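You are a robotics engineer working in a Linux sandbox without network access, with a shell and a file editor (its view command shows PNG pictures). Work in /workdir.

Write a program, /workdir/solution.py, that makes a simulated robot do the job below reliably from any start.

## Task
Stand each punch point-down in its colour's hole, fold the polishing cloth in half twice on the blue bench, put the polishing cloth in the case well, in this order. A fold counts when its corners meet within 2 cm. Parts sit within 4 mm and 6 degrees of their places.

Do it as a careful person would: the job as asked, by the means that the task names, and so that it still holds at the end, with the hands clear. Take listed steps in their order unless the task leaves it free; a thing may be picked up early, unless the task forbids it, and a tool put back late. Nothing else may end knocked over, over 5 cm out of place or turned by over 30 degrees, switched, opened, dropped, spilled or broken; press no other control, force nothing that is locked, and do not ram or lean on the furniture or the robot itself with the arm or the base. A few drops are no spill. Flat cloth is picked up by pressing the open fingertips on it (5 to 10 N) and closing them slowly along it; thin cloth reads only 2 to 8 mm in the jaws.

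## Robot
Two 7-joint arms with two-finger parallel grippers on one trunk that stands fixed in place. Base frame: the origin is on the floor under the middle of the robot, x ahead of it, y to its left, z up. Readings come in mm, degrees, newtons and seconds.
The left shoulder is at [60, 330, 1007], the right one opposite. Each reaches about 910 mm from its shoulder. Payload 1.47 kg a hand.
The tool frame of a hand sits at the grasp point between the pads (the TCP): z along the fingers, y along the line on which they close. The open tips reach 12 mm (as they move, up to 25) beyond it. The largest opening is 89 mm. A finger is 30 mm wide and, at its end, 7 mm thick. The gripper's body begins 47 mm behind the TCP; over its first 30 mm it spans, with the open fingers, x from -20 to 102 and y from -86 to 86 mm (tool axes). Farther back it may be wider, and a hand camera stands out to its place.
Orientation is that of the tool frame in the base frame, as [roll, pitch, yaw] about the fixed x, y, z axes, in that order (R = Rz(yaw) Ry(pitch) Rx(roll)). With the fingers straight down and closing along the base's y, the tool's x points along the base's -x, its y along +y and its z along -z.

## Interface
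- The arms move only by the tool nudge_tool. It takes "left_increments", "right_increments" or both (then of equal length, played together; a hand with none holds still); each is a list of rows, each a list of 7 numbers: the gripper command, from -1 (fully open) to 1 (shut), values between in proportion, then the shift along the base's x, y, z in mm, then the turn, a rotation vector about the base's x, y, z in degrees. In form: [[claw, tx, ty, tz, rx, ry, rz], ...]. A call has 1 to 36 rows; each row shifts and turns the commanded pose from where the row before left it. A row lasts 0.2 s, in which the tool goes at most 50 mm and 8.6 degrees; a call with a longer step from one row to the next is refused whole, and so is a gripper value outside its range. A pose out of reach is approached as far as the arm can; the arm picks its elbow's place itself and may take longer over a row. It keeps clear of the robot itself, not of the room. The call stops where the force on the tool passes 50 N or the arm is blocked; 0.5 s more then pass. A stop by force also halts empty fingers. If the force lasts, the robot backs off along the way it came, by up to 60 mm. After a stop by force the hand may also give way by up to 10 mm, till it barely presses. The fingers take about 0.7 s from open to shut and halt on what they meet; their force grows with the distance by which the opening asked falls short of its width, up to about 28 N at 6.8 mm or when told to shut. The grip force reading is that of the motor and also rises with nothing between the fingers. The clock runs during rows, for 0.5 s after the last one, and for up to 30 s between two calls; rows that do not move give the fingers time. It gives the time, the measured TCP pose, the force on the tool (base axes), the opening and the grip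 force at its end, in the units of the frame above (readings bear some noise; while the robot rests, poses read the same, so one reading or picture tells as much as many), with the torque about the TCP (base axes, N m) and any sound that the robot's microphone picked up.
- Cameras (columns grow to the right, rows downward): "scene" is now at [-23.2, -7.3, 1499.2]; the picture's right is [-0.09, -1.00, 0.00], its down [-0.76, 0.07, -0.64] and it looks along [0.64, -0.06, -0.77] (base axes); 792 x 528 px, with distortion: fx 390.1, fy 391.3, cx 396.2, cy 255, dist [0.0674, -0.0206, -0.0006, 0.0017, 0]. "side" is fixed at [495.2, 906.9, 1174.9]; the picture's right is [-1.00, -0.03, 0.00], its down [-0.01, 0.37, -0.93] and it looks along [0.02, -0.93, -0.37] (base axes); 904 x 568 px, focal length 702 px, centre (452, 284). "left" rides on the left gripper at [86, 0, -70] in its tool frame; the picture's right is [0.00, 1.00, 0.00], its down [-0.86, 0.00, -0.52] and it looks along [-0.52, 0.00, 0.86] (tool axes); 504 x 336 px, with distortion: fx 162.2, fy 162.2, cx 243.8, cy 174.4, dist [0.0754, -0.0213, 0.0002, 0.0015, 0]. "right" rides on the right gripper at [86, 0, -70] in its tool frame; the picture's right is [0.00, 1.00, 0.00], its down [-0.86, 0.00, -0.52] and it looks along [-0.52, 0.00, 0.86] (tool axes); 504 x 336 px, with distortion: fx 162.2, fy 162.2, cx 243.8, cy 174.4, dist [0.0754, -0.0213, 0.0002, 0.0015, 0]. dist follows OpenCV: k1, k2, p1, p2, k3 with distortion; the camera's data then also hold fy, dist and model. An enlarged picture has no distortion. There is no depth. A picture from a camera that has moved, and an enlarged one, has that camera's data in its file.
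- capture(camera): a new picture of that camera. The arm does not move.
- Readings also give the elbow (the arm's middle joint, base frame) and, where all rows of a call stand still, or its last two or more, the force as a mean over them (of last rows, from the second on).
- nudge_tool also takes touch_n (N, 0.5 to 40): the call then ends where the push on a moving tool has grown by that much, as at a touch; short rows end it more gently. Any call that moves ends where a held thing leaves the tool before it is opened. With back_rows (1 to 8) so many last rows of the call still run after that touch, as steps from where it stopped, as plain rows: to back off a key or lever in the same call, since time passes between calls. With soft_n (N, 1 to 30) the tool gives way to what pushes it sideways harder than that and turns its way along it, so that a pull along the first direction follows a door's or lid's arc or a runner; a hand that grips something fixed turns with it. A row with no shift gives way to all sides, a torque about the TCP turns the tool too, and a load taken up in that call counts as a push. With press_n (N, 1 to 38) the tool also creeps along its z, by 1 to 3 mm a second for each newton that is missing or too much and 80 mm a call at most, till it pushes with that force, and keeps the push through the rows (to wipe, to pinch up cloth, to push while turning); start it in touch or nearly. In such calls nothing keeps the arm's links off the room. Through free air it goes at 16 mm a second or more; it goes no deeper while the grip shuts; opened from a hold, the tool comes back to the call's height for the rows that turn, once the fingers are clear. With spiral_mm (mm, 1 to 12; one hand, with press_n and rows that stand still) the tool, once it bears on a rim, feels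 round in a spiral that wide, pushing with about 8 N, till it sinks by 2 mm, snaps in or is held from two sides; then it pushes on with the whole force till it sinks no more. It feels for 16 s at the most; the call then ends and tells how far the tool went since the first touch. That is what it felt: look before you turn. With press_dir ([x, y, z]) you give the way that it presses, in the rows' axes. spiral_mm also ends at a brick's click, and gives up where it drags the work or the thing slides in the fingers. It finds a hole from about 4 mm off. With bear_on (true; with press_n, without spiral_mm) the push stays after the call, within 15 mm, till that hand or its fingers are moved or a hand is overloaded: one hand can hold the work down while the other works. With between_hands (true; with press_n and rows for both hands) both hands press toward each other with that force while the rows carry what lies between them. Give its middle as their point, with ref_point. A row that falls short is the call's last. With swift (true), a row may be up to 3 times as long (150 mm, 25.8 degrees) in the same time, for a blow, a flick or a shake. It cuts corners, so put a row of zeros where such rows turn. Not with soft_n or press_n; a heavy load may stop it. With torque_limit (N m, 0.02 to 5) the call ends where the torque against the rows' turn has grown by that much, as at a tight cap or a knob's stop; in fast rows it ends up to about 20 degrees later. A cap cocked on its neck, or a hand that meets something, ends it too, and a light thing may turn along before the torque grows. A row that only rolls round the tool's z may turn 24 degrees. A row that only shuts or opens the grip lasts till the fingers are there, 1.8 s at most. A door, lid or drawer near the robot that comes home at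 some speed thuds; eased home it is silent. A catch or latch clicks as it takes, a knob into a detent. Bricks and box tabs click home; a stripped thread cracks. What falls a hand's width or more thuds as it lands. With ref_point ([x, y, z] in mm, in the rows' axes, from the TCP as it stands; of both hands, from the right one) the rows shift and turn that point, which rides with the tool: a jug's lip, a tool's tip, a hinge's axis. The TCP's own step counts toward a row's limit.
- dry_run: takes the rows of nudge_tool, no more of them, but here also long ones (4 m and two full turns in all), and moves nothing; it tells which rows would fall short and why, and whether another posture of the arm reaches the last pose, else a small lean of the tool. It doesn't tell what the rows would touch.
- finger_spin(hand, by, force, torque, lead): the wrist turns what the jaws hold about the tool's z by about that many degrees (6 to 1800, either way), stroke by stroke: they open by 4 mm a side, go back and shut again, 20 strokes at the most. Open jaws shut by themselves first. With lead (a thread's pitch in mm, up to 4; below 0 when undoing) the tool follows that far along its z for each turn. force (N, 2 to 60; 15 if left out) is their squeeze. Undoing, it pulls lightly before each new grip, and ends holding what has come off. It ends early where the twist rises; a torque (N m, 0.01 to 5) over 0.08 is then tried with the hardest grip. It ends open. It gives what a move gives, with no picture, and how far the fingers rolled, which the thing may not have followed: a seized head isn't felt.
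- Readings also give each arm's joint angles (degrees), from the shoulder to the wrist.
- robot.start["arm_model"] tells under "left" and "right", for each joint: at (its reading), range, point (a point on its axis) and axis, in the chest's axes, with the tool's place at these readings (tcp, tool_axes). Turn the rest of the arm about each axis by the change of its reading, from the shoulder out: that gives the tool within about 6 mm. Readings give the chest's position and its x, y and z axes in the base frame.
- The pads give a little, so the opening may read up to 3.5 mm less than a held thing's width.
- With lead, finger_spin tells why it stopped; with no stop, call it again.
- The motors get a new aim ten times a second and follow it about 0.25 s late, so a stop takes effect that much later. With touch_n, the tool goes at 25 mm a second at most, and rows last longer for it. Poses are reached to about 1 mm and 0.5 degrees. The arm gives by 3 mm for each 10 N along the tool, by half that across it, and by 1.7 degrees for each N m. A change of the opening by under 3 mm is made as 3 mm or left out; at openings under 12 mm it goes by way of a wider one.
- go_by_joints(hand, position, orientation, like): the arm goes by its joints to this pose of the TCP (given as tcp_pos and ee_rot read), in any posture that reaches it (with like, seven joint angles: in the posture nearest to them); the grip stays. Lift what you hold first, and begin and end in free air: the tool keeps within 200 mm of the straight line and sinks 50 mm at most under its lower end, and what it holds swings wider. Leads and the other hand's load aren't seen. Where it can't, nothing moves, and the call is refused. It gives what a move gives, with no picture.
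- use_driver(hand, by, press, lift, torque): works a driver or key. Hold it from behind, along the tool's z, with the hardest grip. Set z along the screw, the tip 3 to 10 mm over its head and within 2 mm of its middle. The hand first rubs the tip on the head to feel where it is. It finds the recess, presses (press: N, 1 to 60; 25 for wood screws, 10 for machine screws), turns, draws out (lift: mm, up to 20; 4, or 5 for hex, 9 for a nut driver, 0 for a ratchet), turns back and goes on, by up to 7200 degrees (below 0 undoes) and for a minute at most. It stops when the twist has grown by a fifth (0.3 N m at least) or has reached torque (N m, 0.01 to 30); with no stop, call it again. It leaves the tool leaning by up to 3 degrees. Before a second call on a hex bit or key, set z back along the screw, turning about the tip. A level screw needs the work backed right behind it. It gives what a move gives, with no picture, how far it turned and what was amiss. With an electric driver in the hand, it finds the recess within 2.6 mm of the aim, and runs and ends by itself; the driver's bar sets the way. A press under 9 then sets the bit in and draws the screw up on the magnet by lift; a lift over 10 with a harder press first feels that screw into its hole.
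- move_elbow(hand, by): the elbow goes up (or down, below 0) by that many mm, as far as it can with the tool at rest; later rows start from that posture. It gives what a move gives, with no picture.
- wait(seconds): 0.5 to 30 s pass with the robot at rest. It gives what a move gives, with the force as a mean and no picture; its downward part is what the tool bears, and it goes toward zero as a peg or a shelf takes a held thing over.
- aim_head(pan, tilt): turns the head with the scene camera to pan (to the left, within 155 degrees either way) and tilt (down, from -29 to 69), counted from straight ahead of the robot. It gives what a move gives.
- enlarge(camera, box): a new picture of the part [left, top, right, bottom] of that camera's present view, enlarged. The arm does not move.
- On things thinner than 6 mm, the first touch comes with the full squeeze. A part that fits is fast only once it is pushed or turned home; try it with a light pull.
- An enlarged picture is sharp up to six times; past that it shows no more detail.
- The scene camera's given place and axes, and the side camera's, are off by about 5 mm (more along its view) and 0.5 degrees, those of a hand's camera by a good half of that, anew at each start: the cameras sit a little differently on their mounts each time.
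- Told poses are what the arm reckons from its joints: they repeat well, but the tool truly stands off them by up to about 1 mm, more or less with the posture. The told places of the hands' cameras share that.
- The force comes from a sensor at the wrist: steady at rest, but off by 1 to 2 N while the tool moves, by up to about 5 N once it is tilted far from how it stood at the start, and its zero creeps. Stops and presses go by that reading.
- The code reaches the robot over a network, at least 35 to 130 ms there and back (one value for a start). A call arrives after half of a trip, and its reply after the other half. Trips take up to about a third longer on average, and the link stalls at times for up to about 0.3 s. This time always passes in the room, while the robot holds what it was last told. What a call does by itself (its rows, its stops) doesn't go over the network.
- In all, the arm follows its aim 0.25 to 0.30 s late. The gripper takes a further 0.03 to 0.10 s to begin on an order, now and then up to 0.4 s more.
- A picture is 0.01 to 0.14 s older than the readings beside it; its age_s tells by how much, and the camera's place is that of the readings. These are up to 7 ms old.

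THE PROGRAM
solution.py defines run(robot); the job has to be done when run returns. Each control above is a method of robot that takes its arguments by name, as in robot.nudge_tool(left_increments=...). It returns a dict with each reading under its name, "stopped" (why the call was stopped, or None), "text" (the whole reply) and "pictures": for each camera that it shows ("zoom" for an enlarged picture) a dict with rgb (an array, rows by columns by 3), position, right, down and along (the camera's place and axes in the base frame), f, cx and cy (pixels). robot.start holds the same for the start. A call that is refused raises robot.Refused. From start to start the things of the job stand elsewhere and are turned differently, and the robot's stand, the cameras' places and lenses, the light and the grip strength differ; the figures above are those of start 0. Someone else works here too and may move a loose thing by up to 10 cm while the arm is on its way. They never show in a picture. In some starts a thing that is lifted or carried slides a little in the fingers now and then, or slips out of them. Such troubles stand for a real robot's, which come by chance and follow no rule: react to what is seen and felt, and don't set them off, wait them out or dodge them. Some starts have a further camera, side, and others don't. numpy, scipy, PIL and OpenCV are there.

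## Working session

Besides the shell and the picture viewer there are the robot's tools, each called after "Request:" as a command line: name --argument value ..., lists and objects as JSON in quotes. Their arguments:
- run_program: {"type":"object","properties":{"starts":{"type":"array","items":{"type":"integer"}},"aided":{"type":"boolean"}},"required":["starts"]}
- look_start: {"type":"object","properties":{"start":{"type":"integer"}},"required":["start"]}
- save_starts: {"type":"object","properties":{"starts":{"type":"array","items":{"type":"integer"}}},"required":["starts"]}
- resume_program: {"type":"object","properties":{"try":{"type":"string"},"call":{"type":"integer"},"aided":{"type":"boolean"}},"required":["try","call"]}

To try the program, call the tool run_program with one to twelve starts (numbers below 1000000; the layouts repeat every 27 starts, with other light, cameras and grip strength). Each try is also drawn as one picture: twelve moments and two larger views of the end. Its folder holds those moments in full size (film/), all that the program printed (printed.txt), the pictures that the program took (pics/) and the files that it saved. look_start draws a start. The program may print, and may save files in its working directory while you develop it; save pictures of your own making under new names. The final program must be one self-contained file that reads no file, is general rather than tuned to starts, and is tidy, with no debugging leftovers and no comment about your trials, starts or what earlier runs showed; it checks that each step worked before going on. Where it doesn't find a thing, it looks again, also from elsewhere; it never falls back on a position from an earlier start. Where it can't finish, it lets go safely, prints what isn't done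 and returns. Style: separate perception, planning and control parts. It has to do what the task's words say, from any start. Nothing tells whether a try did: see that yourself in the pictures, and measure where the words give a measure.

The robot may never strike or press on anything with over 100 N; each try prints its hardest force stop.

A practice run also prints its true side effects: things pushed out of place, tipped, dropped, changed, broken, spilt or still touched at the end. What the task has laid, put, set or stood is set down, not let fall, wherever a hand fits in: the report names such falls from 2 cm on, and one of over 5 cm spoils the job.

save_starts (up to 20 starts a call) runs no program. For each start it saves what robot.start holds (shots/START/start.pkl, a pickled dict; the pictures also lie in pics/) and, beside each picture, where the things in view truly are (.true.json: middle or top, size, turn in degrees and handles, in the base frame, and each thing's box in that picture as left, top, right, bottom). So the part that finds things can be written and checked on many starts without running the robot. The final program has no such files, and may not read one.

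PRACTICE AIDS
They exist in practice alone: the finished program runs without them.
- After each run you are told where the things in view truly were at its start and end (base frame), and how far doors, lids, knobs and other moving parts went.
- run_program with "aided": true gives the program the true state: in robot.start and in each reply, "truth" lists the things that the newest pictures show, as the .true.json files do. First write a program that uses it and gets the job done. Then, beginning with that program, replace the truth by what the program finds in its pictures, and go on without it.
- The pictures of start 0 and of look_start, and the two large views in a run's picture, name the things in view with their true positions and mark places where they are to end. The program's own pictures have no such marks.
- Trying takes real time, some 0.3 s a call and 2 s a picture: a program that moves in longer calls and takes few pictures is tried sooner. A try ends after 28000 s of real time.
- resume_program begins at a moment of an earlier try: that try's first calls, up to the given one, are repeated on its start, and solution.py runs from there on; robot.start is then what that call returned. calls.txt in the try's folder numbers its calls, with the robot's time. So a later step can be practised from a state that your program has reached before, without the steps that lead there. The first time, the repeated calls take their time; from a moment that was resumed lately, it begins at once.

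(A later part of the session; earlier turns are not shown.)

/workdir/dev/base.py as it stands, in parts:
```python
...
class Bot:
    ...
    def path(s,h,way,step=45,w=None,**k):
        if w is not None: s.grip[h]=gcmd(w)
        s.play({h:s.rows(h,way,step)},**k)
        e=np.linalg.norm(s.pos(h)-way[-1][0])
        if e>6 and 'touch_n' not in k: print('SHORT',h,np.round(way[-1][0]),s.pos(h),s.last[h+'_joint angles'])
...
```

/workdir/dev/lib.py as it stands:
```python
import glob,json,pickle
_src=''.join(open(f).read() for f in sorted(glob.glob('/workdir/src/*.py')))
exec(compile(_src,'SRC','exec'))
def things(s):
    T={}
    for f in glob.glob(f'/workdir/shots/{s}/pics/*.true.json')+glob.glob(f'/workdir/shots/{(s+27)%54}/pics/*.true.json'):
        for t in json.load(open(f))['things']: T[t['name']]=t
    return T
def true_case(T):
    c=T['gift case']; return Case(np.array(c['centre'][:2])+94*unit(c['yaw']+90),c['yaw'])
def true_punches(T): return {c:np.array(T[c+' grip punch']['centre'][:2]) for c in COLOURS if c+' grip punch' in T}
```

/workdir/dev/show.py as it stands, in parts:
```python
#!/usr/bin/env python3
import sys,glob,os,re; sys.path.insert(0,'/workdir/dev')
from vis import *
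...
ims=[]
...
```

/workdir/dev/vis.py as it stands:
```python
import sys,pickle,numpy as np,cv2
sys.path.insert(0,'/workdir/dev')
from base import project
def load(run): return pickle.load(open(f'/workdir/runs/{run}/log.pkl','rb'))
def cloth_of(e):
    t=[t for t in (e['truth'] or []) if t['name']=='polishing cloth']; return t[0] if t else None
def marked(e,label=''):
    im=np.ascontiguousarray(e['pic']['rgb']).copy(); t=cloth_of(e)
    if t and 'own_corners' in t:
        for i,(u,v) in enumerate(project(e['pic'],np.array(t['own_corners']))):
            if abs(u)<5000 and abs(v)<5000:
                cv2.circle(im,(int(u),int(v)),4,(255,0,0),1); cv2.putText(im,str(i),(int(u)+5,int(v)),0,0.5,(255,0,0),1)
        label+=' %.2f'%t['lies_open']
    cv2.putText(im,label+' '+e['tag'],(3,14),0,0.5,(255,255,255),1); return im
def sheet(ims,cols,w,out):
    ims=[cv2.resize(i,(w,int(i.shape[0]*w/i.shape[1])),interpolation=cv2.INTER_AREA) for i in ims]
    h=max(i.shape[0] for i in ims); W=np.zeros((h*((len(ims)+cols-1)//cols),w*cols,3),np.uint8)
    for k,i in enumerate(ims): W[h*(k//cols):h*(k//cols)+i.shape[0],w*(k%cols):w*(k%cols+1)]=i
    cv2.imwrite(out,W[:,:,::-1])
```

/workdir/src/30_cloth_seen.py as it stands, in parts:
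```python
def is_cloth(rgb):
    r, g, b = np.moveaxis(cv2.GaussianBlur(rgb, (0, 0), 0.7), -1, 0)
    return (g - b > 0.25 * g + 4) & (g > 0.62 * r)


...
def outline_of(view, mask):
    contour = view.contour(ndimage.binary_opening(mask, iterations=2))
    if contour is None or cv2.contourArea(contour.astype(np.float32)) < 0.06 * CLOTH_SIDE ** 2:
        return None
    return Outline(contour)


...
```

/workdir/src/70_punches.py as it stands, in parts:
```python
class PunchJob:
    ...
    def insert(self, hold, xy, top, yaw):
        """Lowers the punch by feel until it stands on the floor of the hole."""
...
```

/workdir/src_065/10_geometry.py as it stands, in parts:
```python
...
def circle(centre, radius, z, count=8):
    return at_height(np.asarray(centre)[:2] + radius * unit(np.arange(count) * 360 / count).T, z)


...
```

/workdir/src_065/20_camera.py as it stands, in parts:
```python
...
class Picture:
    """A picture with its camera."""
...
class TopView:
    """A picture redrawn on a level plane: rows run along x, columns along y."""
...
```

Request:
run_program --starts '[148,160,149,144,135,147]' --aided true

```text
start 148: the program ran to its end; ended at 392 s after 195 calls; force stops 0; side effects: none; picture: runs/067_start148/film.png
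truly, at the start (base frame, mm): gift case middle [618.0, -22.0, 771.0], turned -153.0 degrees; white grip punch middle [628.0, -340.0, 802.0], turned -105.0 degrees; yellow grip punch middle [508.0, -308.0, 804.0], turned -105.0 degrees; orange grip punch middle [688.0, -356.0, 806.0], turned -105.0 degrees; red grip punch middle [568.0, -324.0, 808.0], turned -105.0 degrees; pink grip punch middle [718.0, -364.0, 810.0], turned -105.0 degrees; purple grip punch middle [479.0, -300.0, 812.0], turned -105.0 degrees; blue grip punch middle [598.0, -332.0, 814.0], turned -105.0 degrees; green grip punch middle [658.0, -348.0, 816.0], turned -105.0 degrees; black grip punch middle [538.0, -316.0, 818.0], turned -105.0 degrees; polishing cloth middle [495.0, 351.0, 756.0], its own corners [[502.0, 414.0, 741.0], [569.0, 338.0, 778.0], [574.0, 257.0, 741.0], [359.0, 352.0, 741.0]], 38% lying open; blue bench top [755.0, 100.0, 740.0], turned -90.0 degrees; case well top [610.0, -5.0, 746.0], turned -153.0 degrees
truly, at the end (base frame, mm): gift case middle [618.0, -22.0, 771.0], turned -153.0 degrees; white grip punch middle [628.0, -340.0, 802.0], turned -105.0 degrees; yellow grip punch middle [508.0, -308.0, 804.0], turned -105.0 degrees; orange grip punch middle [688.0, -356.0, 806.0], turned -105.0 degrees; red grip punch middle [568.0, -324.0, 808.0], turned -105.0 degrees; pink grip punch middle [718.0, -364.0, 810.0], turned -105.0 degrees; purple grip punch middle [479.0, -300.0, 812.0], turned -105.0 degrees; blue grip punch middle [598.0, -332.0, 814.0], turned -105.0 degrees; green grip punch middle [658.0, -348.0, 816.0], turned -105.0 degrees; black grip punch middle [538.0, -316.0, 818.0], turned -105.0 degrees; polishing cloth middle [616.0, 2.0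, 750.0], its own corners [[638.0, 92.0, 750.0], [649.0, 97.0, 747.0], [620.0, 76.0, 747.0], [598.0, 24.0, 747.0]], 27% lying open; blue bench top [755.0, 100.0, 740.0], turned -90.0 degrees; case well top [610.0, -5.0, 746.0], turned -153.0 degrees; tempering block middle [598.0, -332.0, 771.0], turned -15.0 degrees
36 72 cloth [550.0, 356.8] | open 0.97 top 10 d [286, 395, 420] [1, 1, 1, 1] 
#36 72 flat? 0.942 [284.6, 279.4, 282.3, 286.9]
#58 110 cloth [550.0, 357.0] | open 1.00 top 5 d [291, 409, 422] [1, 1, 1, 1] 
#58 110 tent [551.1, 357.2] -54.9 [12.0, 12.0, 15.0, 17.0, 15.0, 7.0, 3.0, 2.0]
#67 143  hold (2.9, 18.5) (2.3, 27.6)
#76 162 cloth [587.8, 300.3] | open 0.52 top 16 d [5, 6, 294, 299, 299, 304] [1, 3, 2, 1] 
#76 162 folded? [4.9, 5.5] 0.953
#82 172 cloth [504.4, 598.9] | open 0.52 top 15 d [5, 6, 293, 298, 298, 303] [1, 3, 2, 1] 
#92 189 cloth [505.3, 598.9] | open 0.51 top 12 d [6, 6, 292, 297, 297, 302] [1, 3, 2, 1] 
#98 198 cloth [464.2, 599.0] | open 0.51 top 11 d [7, 8, 288, 294, 295, 301] [-9, -6, 2, 1] 
#100 205  hold (2.9, 28.0)
#102 208  page 291.4 12.6 -1.8
#108 218 cloth [533.2, 596.5] | open 0.27 top 13 d [3, 4, 5, 6, 8, 8] 603,665,5 611,665,3 603,665,2 608,664,1 
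#114 226 cloth [534.3, 596.6] | open 0.28 top 14 d [3, 4, 5, 6, 8, 8] 604,665,5 612,665,3 604,665,2 608,664,1 
#114 226 folded? [2.2, 2.8] 0.979
   >> bench gap 8 (-3,0,5) (4,0,3) (-3,0,2) (1,0,1) top 14.0
#116 230 case [664.6, -105.5] 207.6
#116 230 lay left [180, 0]
#123 242 cloth [380.7, 597.1] | open 0.27 top 10 d [3, 5, 5, 6, 9, 9] 447,669,5 456,670,3 447,670,2 452,668,1 
#126 251  hold (5.2, 28.3)
#135 273 case [665.0, -105.8] 207.6
   >> well gap 86 (24,12,12) (30,4,7) (-5,9,8) (-49,-26,7) top 33.0
#137 274 cloth well [612.7, -5.6] (array([613.,  -8.]), -12.2) | open 0.26 top 33 d [11, 30, 36, 57, 84, 86] [12, 7, 8, 7] [612.0, -6.0, 752.0]
#137 274 folded? [7.4, 9.5] 0.929
#142 287  hold (0.0, 22.3)
#147 294 case [664.3, -105.9] 207.5
   >> well gap 89 (21,12,10) (31,9,7) (-4,6,7) (-48,-29,7) top 22.0
#149 295 cloth well [612.0, -5.7] (array([615.,  -7.]), -10.4) | open 0.27 top 22 d [11, 26, 36, 58, 82, 89] [10, 7, 7, 7] [613.0, -6.0, 750.0]
#155 316  hold (0.0, 18.2)
#160 321 case [665.5, -105.6] 207.7
   >> well gap 89 (21,13,9) (31,10,7) (-4,5,7) (-47,-30,7) top 22.0
#162 323 cloth well [613.0, -5.5] (array([616.,  -6.]), -10.2) | open 0.27 top 22 d [10, 27, 36, 56, 82, 89] [9, 7, 7, 7] [614.0, -4.0, 750.0]
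#168 342  hold (0.0, 22.8)
#173 349 case [664.2, -105.7] 207.5
   >> well gap 88 (19,12,10) (31,11,7) (-4,6,7) (-46,-30,7) top 21.0
#175 350 cloth well [612.1, -5.4] (array([617.,  -3.]), -10.9) | open 0.27 top 21 d [12, 24, 36, 56, 78, 88] [10, 7, 7, 7] [616.0, -1.0, 750.0]
#181 370  hold (0.0, 19.5)
FAILED the cloth is nowhere to be seen
sim 392.1 real 895 calls 195

start 160: the program ran to its end; ended at 382 s after 195 calls; force stops 1, the hardest at 55 N; side effects: none; picture: runs/067_start160/film.png
truly, at the start (base frame, mm): gift case middle [706.0, -107.0, 771.0], turned 171.0 degrees; white grip punch middle [628.0, -401.0, 802.0], turned -88.0 degrees; yellow grip punch middle [504.0, -405.0, 804.0], turned -88.0 degrees; orange grip punch middle [690.0, -399.0, 806.0], turned -88.0 degrees; red grip punch middle [566.0, -403.0, 808.0], turned -88.0 degrees; pink grip punch middle [721.0, -398.0, 810.0], turned -88.0 degrees; purple grip punch middle [473.0, -406.0, 812.0], turned -88.0 degrees; blue grip punch middle [597.0, -402.0, 814.0], turned -88.0 degrees; green grip punch middle [659.0, -400.0, 816.0], turned -88.0 degrees; black grip punch middle [535.0, -404.0, 818.0], turned -88.0 degrees; polishing cloth middle [511.0, 236.0, 756.0], its own corners [[525.0, 301.0, 741.0], [593.0, 263.0, 741.0], [593.0, 129.0, 741.0], [354.0, 241.0, 741.0]], 43% lying open; blue bench top [755.0, 0.0, 740.0], turned -90.0 degrees; case well top [709.0, -88.0, 746.0], turned 171.0 degrees; tempering block middle [597.0, -402.0, 771.0], turned 2.0 degrees
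truly, at the end (base frame, mm): gift case middle [706.0, -107.0, 771.0], turned 171.0 degrees; white grip punch middle [628.0, -401.0, 802.0], turned -88.0 degrees; yellow grip punch middle [504.0, -405.0, 804.0], turned -88.0 degrees; orange grip punch middle [690.0, -399.0, 806.0], turned -88.0 degrees; red grip punch middle [566.0, -403.0, 808.0], turned -88.0 degrees; pink grip punch middle [721.0, -398.0, 810.0], turned -88.0 degrees; purple grip punch middle [473.0, -406.0, 812.0], turned -88.0 degrees; blue grip punch middle [597.0, -402.0, 814.0], turned -88.0 degrees; green grip punch middle [659.0, -400.0, 816.0], turned -88.0 degrees; black grip punch middle [535.0, -404.0, 818.0], turned -88.0 degrees; polishing cloth middle [655.0, 343.0, 744.0], its own corners [[669.0, 439.0, 747.0], [672.0, 439.0, 743.0], [665.0, 440.0, 743.0], [662.0, 438.0, 741.0]], 28% lying open; blue bench top [755.0, 0.0, 740.0], turned -90.0 degrees; case well top [709.0, -88.0, 746.0], turned 171.0 degrees
 cloth [506.7, 599.2] | open 0.52 top 10 d [5, 7, 293, 296, 298, 301] [1, 3, 2, 1] 
#110 215 cloth [460.5, 594.3] | open 0.52 top 8 d [7, 10, 283, 288, 291, 296] [-19, -15, 2, 1] 
#112 222  hold (2.9, 20.5)
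#114 225  page 283.8 12.3 -1.1
#120 233 cloth [532.3, 596.2] | open 0.27 top 16 d [3, 5, 6, 6, 8, 10] 598,669,7 607,669,3 601,668,2 603,666,1 
#126 241 cloth [532.3, 596.2] | open 0.26 top 13 d [3, 5, 5, 6, 8, 9] 599,669,7 607,669,3 601,668,2 603,666,1 
#126 241 folded? [-0.5, 1.9] 0.945
#126 241 folded? [-0.5, -145.6] 0.945
#126 241 flat? 0.238 [144.5, 144.3, 144.4, 143.4]
#132 250 cloth [404.1, 432.5] | open 0.28 top 14 d [3, 5, 5, 6, 8, 9] 506,438,7 512,432,3 507,436,2 507,433,1 
#132 250 corner [507.5, 433.4] 180.0 3.9
#139 267 cloth [655.0, 343.2] | open 0.28 top 13 d [3, 5, 6, 7, 9, 9] 755,330,8 759,323,3 755,327,2 754,324,1 
#139 267 folded? [1.5, -145.9] 0.958
#139 267 flat? 0.245 [138.1, 143.8, 142.4, 142.0]
#145 277 cloth [402.2, 429.5] | open 0.28 top 13 d [3, 5, 6, 7, 9, 10] 506,437,8 512,431,3 507,434,2 507,431,1 
#145 277 corner [507.4, 431.6] 180.7 2.8
#152 294 cloth [656.1, 343.7] | open 0.28 top 14 d [3, 5, 5, 6, 8, 9] 757,330,8 759,324,3 756,328,2 755,325,1 
#152 294 folded? [1.0, -145.7] 0.957
#152 294 flat? 0.244 [137.8, 143.1, 143.7, 140.1]
#158 309 cloth [391.9, 426.4] | open 0.28 top 13 d [3, 4, 4, 7, 8, 9] 307,424,7 305,429,1 308,426,0 308,429,-1 
#158 309 corner [489.2, 436.8] -57.2 23.0
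STOPPED 163 323.9 stopped in row 2 (left hand): the force on the tool passed its limit at 55 N (the readings are from after the stop); the commanded pose is now the mea
#168 330 cloth [418.2, 499.6] | open 0.27 top 20 d [3, 4, 7, 7, 8, 8] 439,593,8 445,593,3 439,596,2 442,595,1 
#168 330 folded? [-11.2, -145.9] 0.816
#168 330 flat? 0.191 [142.6, 122.6, 127.4, 133.0]
#174 339 cloth [377.4, 423.0] | open 0.27 top 14 d [3, 4, 6, 7, 8, 8] 372,525,8 378,527,3 371,527,2 374,527,1 
#174 339 corner [481.9, 431.7] 183.0 12.0
#181 355 cloth [654.2, 338.8] | open 0.28 top 15 d [3, 5, 6, 7, 8, 9] 669,438,7 673,438,3 666,439,3 664,437,1 
#181 355 folded? [0.7, -144.6] 0.961
#181 355 flat? 0.246 [141.9, 146.5, 142.2, 141.2]
#188 366 cloth [405.3, 423.4] | open 0.28 top 15 d [3, 5, 6, 7, 8, 10] 405,528,7 409,529,3 402,528,3 400,526,1 
#188 366 corner [508.9, 428.2] 179.1 8.2
#195 382 cloth [654.1, 339.4] | open 0.28 top 16 d [4, 5, 6, 7, 9, 10] 669,439,7 672,439,3 665,440,3 662,438,1 
FAILED the cloth is not folded and in the well
sim 382.4 real 914 calls 195

start 149: the program ran to its end; ended at 292 s after 154 calls; force stops 0; side effects: none; picture: runs/067_start149/film.png
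truly, at the start (base frame, mm): gift case middle [624.0, -90.0, 771.0], turned -47.0 degrees; white grip punch middle [628.0, -417.0, 802.0], turned -112.0 degrees; yellow grip punch middle [514.0, -370.0, 804.0], turned -112.0 degrees; orange grip punch middle [686.0, -440.0, 806.0], turned -112.0 degrees; red grip punch middle [571.0, -393.0, 808.0], turned -112.0 degrees; pink grip punch middle [715.0, -451.0, 810.0], turned -112.0 degrees; purple grip punch middle [485.0, -358.0, 812.0], turned -112.0 degrees; blue grip punch middle [600.0, -405.0, 814.0], turned -112.0 degrees; green grip punch middle [657.0, -428.0, 816.0], turned -112.0 degrees; black grip punch middle [542.0, -382.0, 818.0], turned -112.0 degrees; polishing cloth middle [402.0, 262.0, 758.0], its own corners [[421.0, 325.0, 741.0], [490.0, 266.0, 741.0], [453.0, 147.0, 741.0], [271.0, 290.0, 740.0]], 37% lying open; blue bench top [705.0, 50.0, 740.0], turned -90.0 degrees; case well top [610.0, -103.0, 746.0], turned -47.0 degrees
truly, at the end (base frame, mm): gift case middle [624.0, -90.0, 771.0], turned -47.0 degrees; white grip punch middle [628.0, -417.0, 802.0], turned -112.0 degrees; yellow grip punch middle [514.0, -370.0, 804.0], turned -112.0 degrees; orange grip punch middle [686.0, -440.0, 806.0], turned -112.0 degrees; red grip punch middle [571.0, -393.0, 808.0], turned -112.0 degrees; pink grip punch middle [715.0, -451.0, 810.0], turned -112.0 degrees; purple grip punch middle [485.0, -358.0, 812.0], turned -112.0 degrees; blue grip punch middle [600.0, -405.0, 814.0], turned -112.0 degrees; green grip punch middle [657.0, -428.0, 816.0], turned -112.0 degrees; black grip punch middle [542.0, -382.0, 818.0], turned -112.0 degrees; polishing cloth middle [610.0, -107.0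, 750.0], its own corners [[605.0, -197.0, 747.0], [608.0, -207.0, 750.0], [612.0, -207.0, 750.0], [606.0, -205.0, 751.0]], 28% lying open; blue bench top [705.0, 50.0, 740.0], turned -90.0 degrees; case well top [610.0, -103.0, 746.0], turned -47.0 degrees; tempering block middle [600.0, -405.0, 771.0], turned -22.0 degrees
-0.6, 0.9, 0.1, -0.1, 0.2]
#18 30 case [693.5, -28.2] 312.3
#23 36 cloth [386.2, 245.5] | open 0.37 top 59 d [91, 220, 231]  
#23 36 flat? 0.363 [206.3, 196.5, 144.3, 129.9]
#29 46 cloth [357.7, 456.7] | open 0.39 top 38 d [70, 227, 234]  
#29 46 corner [478.1, 446.9] 191.7 2.9
#36 64 cloth [487.7, 366.7] | open 0.62 top 12 d [50, 293, 423]  
#36 64 flat? 0.572 [343.5, 77.3, 286.2, 288.6]
#42 76 cloth [348.3, 461.7] | open 0.61 top 10 d [50, 293, 423]  
#42 76 corner [489.8, 449.2] 174.4 9.2
#49 93 cloth [499.2, 384.3] | open 0.98 top 8 d [288, 398, 418] [2, 8, 1, 1] 
#49 93 flat? 0.952 [285.6, 285.6, 287.1, 286.1]
#71 132 cloth [500.0, 384.2] | open 1.00 top 8 d [292, 411, 419] [2, 8, 1, 1] 
#71 132 tent [501.5, 384.4] -54.3 [11.0, 12.0, 15.0, 17.0, 15.0, 5.0, 1.0, 0.0]
#79 155  hold (2.4, 28.6) (2.4, 27.5)
#88 173 cloth [539.2, 326.0] | open 0.52 top 18 d [6, 9, 293, 296, 296, 300] [1, 9, 2, 1] 
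#88 173 folded? [4.4, 6.4] 0.965
#94 182 cloth [453.5, 596.3] | open 0.52 top 17 d [6, 8, 294, 296, 298, 300] [1, 9, 2, 1] 
#104 199 cloth [455.5, 595.7] | open 0.52 top 12 d [8, 8, 292, 294, 297, 299] [1, 9, 2, 1] 
#110 207 cloth [410.8, 599.2] | open 0.51 top 13 d [6, 13, 287, 291, 295, 299] [-12, -2, 2, 1] 
#112 214  hold (2.7, 27.6)
#114 218  page 292.6 13.9 0.8
#120 226 cloth [484.1, 598.7] | open 0.27 top 15 d [2, 4, 6, 7, 9, 10] 552,669,8 560,669,2 555,672,2 558,669,1 
#126 234 cloth [484.7, 598.9] | open 0.27 top 14 d [3, 4, 7, 7, 9, 11] 552,669,8 561,669,2 555,672,2 558,669,1 
#126 234 folded? [2.3, 3.8] 0.973
   >> bench gap 10 (-4,0,8) (4,0,2) (-1,2,2) (1,0,1) top 14.0
#128 238 case [693.3, -28.6] 312.3
#128 238 lay left [0, 180]
#135 250 cloth [329.6, 596.5] | open 0.28 top 12 d [3, 4, 7, 7, 9, 11] 395,669,8 404,669,2 398,672,2 401,669,1 
#138 259  hold (5.7, 27.6)
#147 281 travel short left [11.4, 23.9, -50.3] ['left hand out of reach, approached as far as the arm can: row 9 (row 9: the arm is stretched; short by 5.0 mm and 5.0 degrees)']
#148 282 travel short left [10.9, 23.5, -49.8] ['left hand out of reach, approached as far as the arm can: row 1 (row 1: the arm is stretched; short by 7.0 mm and 7.0 degrees)']
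#152 290 case [693.9, -28.3] 312.3
   >> well gap 12 (-7,2,7) (2,-1,10) (5,1,10) (0,-1,11) top 19.0
#154 292 cloth well [610.4, -104.4] (array([ 608., -104.]), -13.4) | open 0.28 top 19 d [3, 4, 6, 9, 11, 13] 605,-197,7 608,-207,10 612,-207,10 606,-205,11 [610.0, -107.0, 750.0]
#154 292 folded? [5.8, 12.1] 0.955
sim 291.6 real 609 calls 154

start 144: the program ran to its end; ended at 318 s after 141 calls; force stops 0; side effects: none; picture: runs/067_start144/film.png
truly, at the start (base frame, mm): gift case middle [708.0, -91.0, 771.0], turned 104.0 degrees; white grip punch middle [627.0, -393.0, 802.0], turned -100.0 degrees; yellow grip punch middle [505.0, -373.0, 804.0], turned -100.0 degrees; orange grip punch middle [688.0, -403.0, 806.0], turned -100.0 degrees; red grip punch middle [566.0, -383.0, 808.0], turned -100.0 degrees; pink grip punch middle [719.0, -408.0, 810.0], turned -100.0 degrees; purple grip punch middle [474.0, -367.0, 812.0], turned -100.0 degrees; blue grip punch middle [597.0, -388.0, 814.0], turned -100.0 degrees; green grip punch middle [658.0, -398.0, 816.0], turned -100.0 degrees; black grip punch middle [536.0, -378.0, 818.0], turned -100.0 degrees; polishing cloth middle [548.0, 296.0, 756.0], its own corners [[582.0, 341.0, 744.0], [643.0, 271.0, 745.0], [597.0, 206.0, 741.0], [403.0, 345.0, 741.0]], 39% lying open; blue bench top [805.0, 50.0, 740.0], turned -90.0 degrees; case well top [727.0, -86.0, 746.0], turned 104.0 degrees
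truly, at the end (base frame, mm): gift case middle [708.0, -91.0, 771.0], turned 104.0 degrees; white grip punch middle [627.0, -393.0, 802.0], turned -100.0 degrees; yellow grip punch middle [505.0, -373.0, 804.0], turned -100.0 degrees; orange grip punch middle [688.0, -403.0, 806.0], turned -100.0 degrees; red grip punch middle [566.0, -383.0, 808.0], turned -100.0 degrees; pink grip punch middle [719.0, -408.0, 810.0], turned -100.0 degrees; purple grip punch middle [474.0, -367.0, 812.0], turned -100.0 degrees; blue grip punch middle [597.0, -388.0, 814.0], turned -100.0 degrees; green grip punch middle [658.0, -398.0, 816.0], turned -100.0 degrees; black grip punch middle [536.0, -378.0, 818.0], turned -100.0 degrees; polishing cloth middle [619.0, 316.0, 742.0], its own corners [[531.0, 189.0, 741.0], [419.0, 365.0, 741.0], [674.0, 499.0, 741.0], [787.0, 319.0, 741.0]], 85% lying open; blue bench top [805.0, 50.0, 740.0], turned -90.0 degrees; case well top [727.0, -86.0, 746.0], turned 104.0 degrees
#7 12 case [616.8, -116.2] 104.3
#13 21 mount left [-1.3, -0.5, 1.8, 0.0, -0.1, 0.1]
#18 28 case [617.4, -114.7] 104.1
#23 36 cloth [532.8, 286.7] | open 0.39 top 55 d [80, 239, 251]  
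#23 36 flat? 0.386 [124.8, 227.3, 134.3, 183.7]
#29 50 cloth [470.3, 376.7] | open 0.46 top 40 d [92, 195, 221]  
#29 50 corner [594.4, 447.2] 204.7 10.7
#36 68 cloth [614.3, 329.7] | open 0.84 top 18 d [202, 337, 369]  
#36 68 flat? 0.815 [245.9, 282.8, 235.7, 294.6]
#42 80 cloth [541.0, 397.7] | open 0.81 top 20 d [215, 348, 350]  
#42 80 corner [724.6, 361.5] 175.3 9.2
#49 98 cloth [619.0, 325.8] | open 0.71 top 16 d [174, 300, 371]  
#49 98 flat? 0.672 [294.8, 207.1, 261.9, 253.8]
#55 110 cloth [511.1, 397.3] | open 0.70 top 19 d [189, 301, 339]  
#55 110 corner [671.6, 456.6] 194.6 4.8
#62 128 cloth [611.0, 324.9] | open 0.85 top 16 d [207, 341, 369]  
#62 128 flat? 0.820 [243.4, 285.9, 238.7, 293.5]
#68 140 cloth [541.8, 395.9] | open 0.81 top 20 d [217, 350, 358]  
#68 140 corner [728.7, 358.6] 177.6 8.4
#75 160 cloth [615.6, 333.6] | open 0.65 top 22 d [190, 286, 364]  
#75 160 flat? 0.604 [255.2, 294.3, 237.8, 189.2]
#81 172 cloth [489.7, 394.3] | open 0.65 top 25 d [170, 291, 367]  
#81 172 corner [644.4, 439.7] 189.1 7.6
#88 190 cloth [612.8, 326.1] | open 0.85 top 12 d [211, 345, 372]  
#88 190 flat? 0.825 [245.6, 285.1, 243.1, 292.8]
#94 202 cloth [543.9, 395.8] | open 0.81 top 19 d [216, 349, 362]  
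#94 202 corner [732.1, 356.4] 175.8 6.1
#101 222 cloth [612.9, 337.0] | open 0.62 top 20 d [185, 288, 369]  
#101 222 flat? 0.587 [256.3, 294.2, 221.7, 205.4]
#107 234 cloth [481.9, 395.9] | open 0.63 top 23 d [188, 294, 380]  
#107 234 corner [636.0, 415.0] 178.8 8.8
#114 253 cloth [612.7, 327.6] | open 0.86 top 13 d [210, 345, 371]  
#114 253 flat? 0.826 [246.2, 286.1, 242.9, 292.1]
#120 266 cloth [544.6, 396.9] | open 0.79 top 23 d [218, 347, 361]  
#120 266 corner [731.2, 352.6] 177.4 8.7
#127 286 cloth [616.0, 328.4] | open 0.61 top 18 d [144, 284, 371]  
#127 286 flat? 0.570 [292.7, 172.3, 232.2, 254.8]
#134 299 cloth [480.2, 391.9] | open 0.62 top 21 d [139, 288, 383]  
#134 299 corner [626.2, 421.0] 184.6 6.8
#141 317 cloth [612.5, 326.1] | open 0.85 top 15 d [209, 341, 371]  
FAILED the cloth is not folded and in the well
sim 317.4 real 734 calls 141

start 135: the program ran to its end; ended at 275 s after 145 calls; force stops 0; side effects: none; picture: runs/067_start135/film.png
truly, at the start (base frame, mm): gift case middle [584.0, 55.0, 771.0], turned -21.0 degrees; white grip punch middle [702.0, -238.0, 802.0], turned -95.0 degrees; yellow grip punch middle [579.0, -226.0, 804.0], turned -95.0 degrees; orange grip punch middle [764.0, -243.0, 806.0], turned -95.0 degrees; red grip punch middle [641.0, -232.0, 808.0], turned -95.0 degrees; pink grip punch middle [795.0, -246.0, 810.0], turned -95.0 degrees; purple grip punch middle [548.0, -223.0, 812.0], turned -95.0 degrees; blue grip punch middle [672.0, -235.0, 814.0], turned -95.0 degrees; green grip punch middle [734.0, -241.0, 816.0], turned -95.0 degrees; black grip punch middle [610.0, -229.0, 818.0], turned -95.0 degrees; polishing cloth middle [578.0, 357.0, 756.0], its own corners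 [[617.0, 404.0, 741.0], [651.0, 302.0, 760.0], [620.0, 237.0, 741.0], [488.0, 411.0, 741.0]], 36% lying open; blue bench top [755.0, 150.0, 740.0], turned -90.0 degrees; case well top [577.0, 37.0, 746.0], turned -21.0 degrees
truly, at the end (base frame, mm): gift case middle [584.0, 55.0, 771.0], turned -21.0 degrees; white grip punch middle [702.0, -238.0, 802.0], turned -95.0 degrees; yellow grip punch middle [579.0, -226.0, 804.0], turned -95.0 degrees; orange grip punch middle [764.0, -243.0, 806.0], turned -95.0 degrees; red grip punch middle [641.0, -232.0, 808.0], turned -95.0 degrees; pink grip punch middle [795.0, -246.0, 810.0], turned -95.0 degrees; purple grip punch middle [548.0, -223.0, 812.0], turned -95.0 degrees; blue grip punch middle [672.0, -235.0, 814.0], turned -95.0 degrees; green grip punch middle [734.0, -241.0, 816.0], turned -95.0 degrees; black grip punch middle [610.0, -229.0, 818.0], turned -95.0 degrees; polishing cloth middle [579.0, 37.0, 750.0], its own corners [[616.0, -49.0, 747.0], [623.0, -52.0, 748.0], [626.0, -50.0, 749.0], [623.0, -52.0, 751.0]], 28% lying open; blue bench top [755.0, 150.0, 740.0], turned -90.0 degrees; case well top [577.0, 37.0, 746.0], turned -21.0 degrees; tempering block middle [672.0, -235.0, 771.0], turned -5.0 degrees
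#7 12 case [617.5, 142.7] 338.4
#13 21 mount left [-0.0, -1.3, -0.9, -0.0, -0.1, -0.1]
#18 28 case [619.0, 142.9] 338.4
#23 35 cloth [567.4, 341.3] | open 0.36 top 51 d [74, 197, 218]  
#23 35 flat? 0.349 [196.8, 166.7, 137.7, 141.6]
#29 45 cloth [413.6, 519.9] | open 0.34 top 41 d [66, 192, 201]  
#29 45 corner [517.7, 504.4] 187.9 5.8
#36 62 cloth [536.0, 432.8] | open 0.65 top 20 d [78, 293, 424]  
#36 62 flat? 0.616 [350.4, 80.9, 286.3, 287.0]
#42 74 cloth [412.5, 522.6] | open 0.65 top 12 d [77, 295, 422]  
#42 74 corner [558.8, 509.5] 175.4 11.9
#49 92 cloth [554.0, 454.5] | open 0.98 top 8 d [286, 395, 419] [1, 1, 1, 1] 
#49 92 flat? 0.950 [282.7, 285.5, 282.0, 287.7]
#66 125 cloth [554.0, 456.6] | open 0.99 top 6 d [290, 404, 422] [1, 1, 1, 1] 
#66 125 tent [556.1, 456.4] -58.4 [47.0, 42.0, 43.0, 54.0, 52.0, 33.0, 26.0, 24.0]
#75 150  hold (2.4, 19.1) (2.4, 18.1)
#84 170 cloth [569.7, 417.5] | open 0.53 top 15 d [7, 7, 292, 297, 297, 303] [1, 2, 2, 1] 
#84 170 folded? [3.3, 6.9] 0.976
#90 179 cloth [504.2, 597.2] | open 0.53 top 15 d [7, 8, 292, 298, 298, 304] [1, 2, 2, 1] 
#100 195 cloth [507.8, 596.8] | open 0.52 top 8 d [6, 7, 291, 296, 297, 302] [1, 3, 2, 1] 
#106 203 cloth [461.4, 599.4] | open 0.51 top 8 d [5, 7, 287, 291, 293, 297] [-11, -11, 2, 1] 
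#108 210  hold (2.7, 28.3)
#110 214  page 294.6 16.3 -0.2
#116 222 cloth [536.6, 599.2] | open 0.26 top 15 d [4, 5, 6, 6, 10, 11] 602,669,6 612,668,5 607,670,2 612,668,1 
#122 230 cloth [537.3, 599.5] | open 0.27 top 15 d [4, 5, 6, 6, 9, 10] 603,670,6 612,668,5 607,670,2 612,668,1 
#122 230 folded? [3.0, 3.1] 0.971
   >> bench gap 10 (-5,0,6) (3,0,5) (-1,0,2) (3,0,1) top 15.0
#124 233 case [619.1, 142.8] 338.3
#124 233 lay left [0, 180]
#130 244 cloth [380.1, 598.9] | open 0.27 top 12 d [4, 5, 6, 6, 9, 10] 444,671,6 453,670,5 448,672,2 453,670,1 
#133 252  hold (5.4, 27.6)
#143 274 case [619.0, 143.0] 338.4
   >> well gap 10 (-6,0,7) (1,0,8) (3,2,9) (1,0,11) top 20.0
#145 275 cloth well [577.4, 37.9] (array([576.,  40.]), -8.5) | open 0.28 top 20 d [3, 4, 4, 8, 9, 10] 616,-49,7 623,-52,8 626,-50,9 623,-52,11 [579.0, 37.0, 750.0]
#145 275 folded? [6.1, 9.3] 0.950
sim 275.2 real 602 calls 145

start 147: the program ran to its end; ended at 279 s after 145 calls; force stops 0; side effects: none; picture: runs/067_start147/film.png
truly, at the start (base frame, mm): gift case middle [699.0, 48.0, 771.0], turned 85.0 degrees; white grip punch middle [587.0, -244.0, 802.0], turned -100.0 degrees; yellow grip punch middle [465.0, -223.0, 804.0], turned -100.0 degrees; orange grip punch middle [648.0, -255.0, 806.0], turned -100.0 degrees; red grip punch middle [526.0, -234.0, 808.0], turned -100.0 degrees; pink grip punch middle [679.0, -261.0, 810.0], turned -100.0 degrees; purple grip punch middle [434.0, -217.0, 812.0], turned -100.0 degrees; blue grip punch middle [556.0, -239.0, 814.0], turned -100.0 degrees; green grip punch middle [618.0, -250.0, 816.0], turned -100.0 degrees; black grip punch middle [495.0, -228.0, 818.0], turned -100.0 degrees; polishing cloth middle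 [531.0, 357.0, 756.0], its own corners [[546.0, 413.0, 743.0], [599.0, 345.0, 773.0], [601.0, 250.0, 741.0], [418.0, 369.0, 741.0]], 37% lying open; blue bench top [805.0, 150.0, 740.0], turned -90.0 degrees; case well top [718.0, 46.0, 746.0], turned 85.0 degrees; tempering block middle [556.0, -239.0, 771.0], turned -10.0 degrees
truly, at the end (base frame, mm): gift case middle [699.0, 48.0, 771.0], turned 85.0 degrees; white grip punch middle [587.0, -244.0, 802.0], turned -100.0 degrees; yellow grip punch middle [465.0, -223.0, 804.0], turned -100.0 degrees; orange grip punch middle [648.0, -255.0, 806.0], turned -100.0 degrees; red grip punch middle [526.0, -234.0, 808.0], turned -100.0 degrees; pink grip punch middle [679.0, -261.0, 810.0], turned -100.0 degrees; purple grip punch middle [434.0, -217.0, 812.0], turned -100.0 degrees; blue grip punch middle [556.0, -239.0, 814.0], turned -100.0 degrees; green grip punch middle [618.0, -250.0, 816.0], turned -100.0 degrees; black grip punch middle [495.0, -228.0, 818.0], turned -100.0 degrees; polishing cloth middle [720.0, 44.0, 749.0], its own corners [[783.0, -35.0, 748.0], [784.0, -31.0, 747.0], [779.0, -28.0, 755.0], [775.0, -35.0, 756.0]], 27% lying open; blue bench top [805.0, 150.0, 740.0], turned -90.0 degrees; case well top [718.0, 46.0, 746.0], turned 85.0 degrees; tempering block middle [556.0, -239.0, 771.0], turned -10.0 degrees
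#7 11 case [603.7, 59.6] 84.7
#13 21 mount left [2.0, -1.2, 1.9, 0.2, 0.1, -0.0]
#18 27 case [605.7, 57.2] 84.7
#23 34 cloth [521.2, 346.0] | open 0.37 top 59 d [91, 185, 218]  
#23 34 flat? 0.357 [200.6, 189.3, 182.5, 74.7]
#29 44 cloth [460.9, 493.7] | open 0.37 top 46 d [74, 212, 215]  
#29 44 corner [576.1, 489.8] 197.6 6.3
#36 62 cloth [600.2, 424.3] | open 0.73 top 18 d [226, 312, 416]  
#36 62 flat? 0.693 [289.7, 222.3, 228.2, 291.3]
#42 74 cloth [503.1, 491.2] | open 0.74 top 18 d [221, 304, 408]  
#42 74 corner [659.2, 519.5] 191.6 5.6
#49 92 cloth [600.6, 429.0] | open 0.98 top 6 d [289, 399, 421] [1, 1, 1, 1] 
#49 92 flat? 0.954 [285.8, 284.5, 283.5, 287.9]
#66 124 cloth [601.2, 432.0] | open 1.00 top 5 d [291, 405, 422] [1, 1, 1, 1] 
#66 124 tent [603.7, 431.9] -57.4 [44.0, 40.0, 41.0, 49.0, 48.0, 33.0, 27.0, 26.0]
#75 150  hold (2.4, 20.4) (2.4, 19.9)
#84 169 cloth [624.7, 395.4] | open 0.52 top 16 d [5, 5, 288, 291, 292, 296] [2, 1, 1, 1] 
#84 169 folded? [2.3, 4.9] 0.974
#90 178 cloth [552.2, 597.2] | open 0.52 top 16 d [5, 5, 293, 297, 297, 301] [2, 1, 1, 1] 
#100 195 cloth [553.2, 596.6] | open 0.52 top 13 d [4, 5, 292, 295, 296, 299] [2, 1, 1, 1] 
#106 204 cloth [511.2, 599.4] | open 0.51 top 13 d [4, 5, 287, 289, 292, 294] [2, 1, -11, -12] 
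#108 211  hold (2.9, 27.8)
#110 214  page 294.0 15.9 -0.7
#116 223 cloth [585.6, 598.1] | open 0.27 top 16 d [4, 6, 7, 7, 8, 11] 656,669,2 660,668,1 652,667,8 658,669,9 
#122 232 cloth [586.1, 598.5] | open 0.27 top 15 d [5, 6, 7, 8, 8, 11] 656,669,2 661,668,1 653,667,8 659,669,9 
#122 232 folded? [2.3, 3.1] 0.977
   >> bench gap 10 (-1,0,2) (3,0,1) (-4,-1,8) (1,0,9) top 15.0
#124 235 case [605.5, 56.5] 84.6
#124 235 lay left [180, 0]
#130 246 cloth [429.9, 597.3] | open 0.27 top 13 d [5, 6, 7, 8, 8, 11] 500,669,2 505,667,1 497,667,8 503,668,9 
#133 254  hold (5.6, 28.0)
#143 278 case [605.6, 56.8] 84.7
   >> well gap 13 (2,2,8) (-1,3,7) (-4,-1,15) (3,-4,16) top 19.0
#145 279 cloth well [718.1, 46.3] (array([717.,  48.]), -11.0) | open 0.27 top 19 d [4, 8, 10, 11, 11, 13] 783,-35,8 784,-31,7 779,-28,15 775,-35,16 [720.0, 44.0, 749.0]
#145 279 folded? [7.5, 10.8] 0.945
sim 279.4 real 607 calls 145
```

```bash
cd /workdir; cat dev/show.py; python - <<'E'
import sys; sys.path.insert(0,'/workdir/dev')
from lib import *
from vis import *
L=load('067_start144'); ims=[]
for e in L:
    if e['n']>=23 and e['tag'] in('hang','do') and e['cam']=='left':
        t=cloth_of(e); 
        if not t: continue
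        p=Picture(e['pic']); c=np.array(t['centre'][:2],float); v=TopView(p,c,240,742,1.0); im=np.ascontiguousarray(np.uint8(v.rgb))
        o=outline_of(v,is_cloth(v.rgb))
        for i,k in enumerate(t['own_corners']):
            u=(np.array(k[:2])-v.origin)[::-1].astype(int); cv2.circle(im,tuple(map(int,u)),5,(255,0,0),2); cv2.putText(im,'%d z%d'%(i,k[2]-740),tuple(map(int,u+6)),0,0.6,(255,0,0),2)
        for k in o.corners:
            u=(k.point-v.origin)[::-1].astype(int); cv2.putText(im,'%.0f'%k.doubt,tuple(map(int,u+[-20,-8])),0,0.6,(255,255,255),2)
        cv2.putText(im,'#%d'%e['n'],(5,20),0,0.7,(255,255,255),2); ims.append(im[::-1,::-1][::-1,::-1])
sheet(ims[:12],4,440,'v/a.png')
E
```

```text
#!/usr/bin/env python3
import sys,glob,os,re; sys.path.insert(0,'/workdir/dev')
from vis import *
run=sys.argv[1]; cols=int(sys.argv[2]); w=int(sys.argv[3]); pat=sys.argv[4] if len(sys.argv)>4 else '.'
ims=[]
for d in sorted(glob.glob(f'/workdir/runs/{run}*')):
    n=os.path.basename(d)
    if not os.path.exists(d+'/log.pkl'): continue
    L=load(n); L=[e for e,nx in zip(L,L[1:]+[None]) if not(nx and nx['n']==e['n']+1 and nx['tag']==e['tag'] and nx['cam']==e['cam'] and e['pic'].get('dist') is not None)]
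    ims+=[marked(e,n[9:]) for e in L if re.search(pat,e['tag']) and not(e['tag']=='start' and e['cam']=='scene')]
sheet(ims,cols,w,'/workdir/v/a.png')
```

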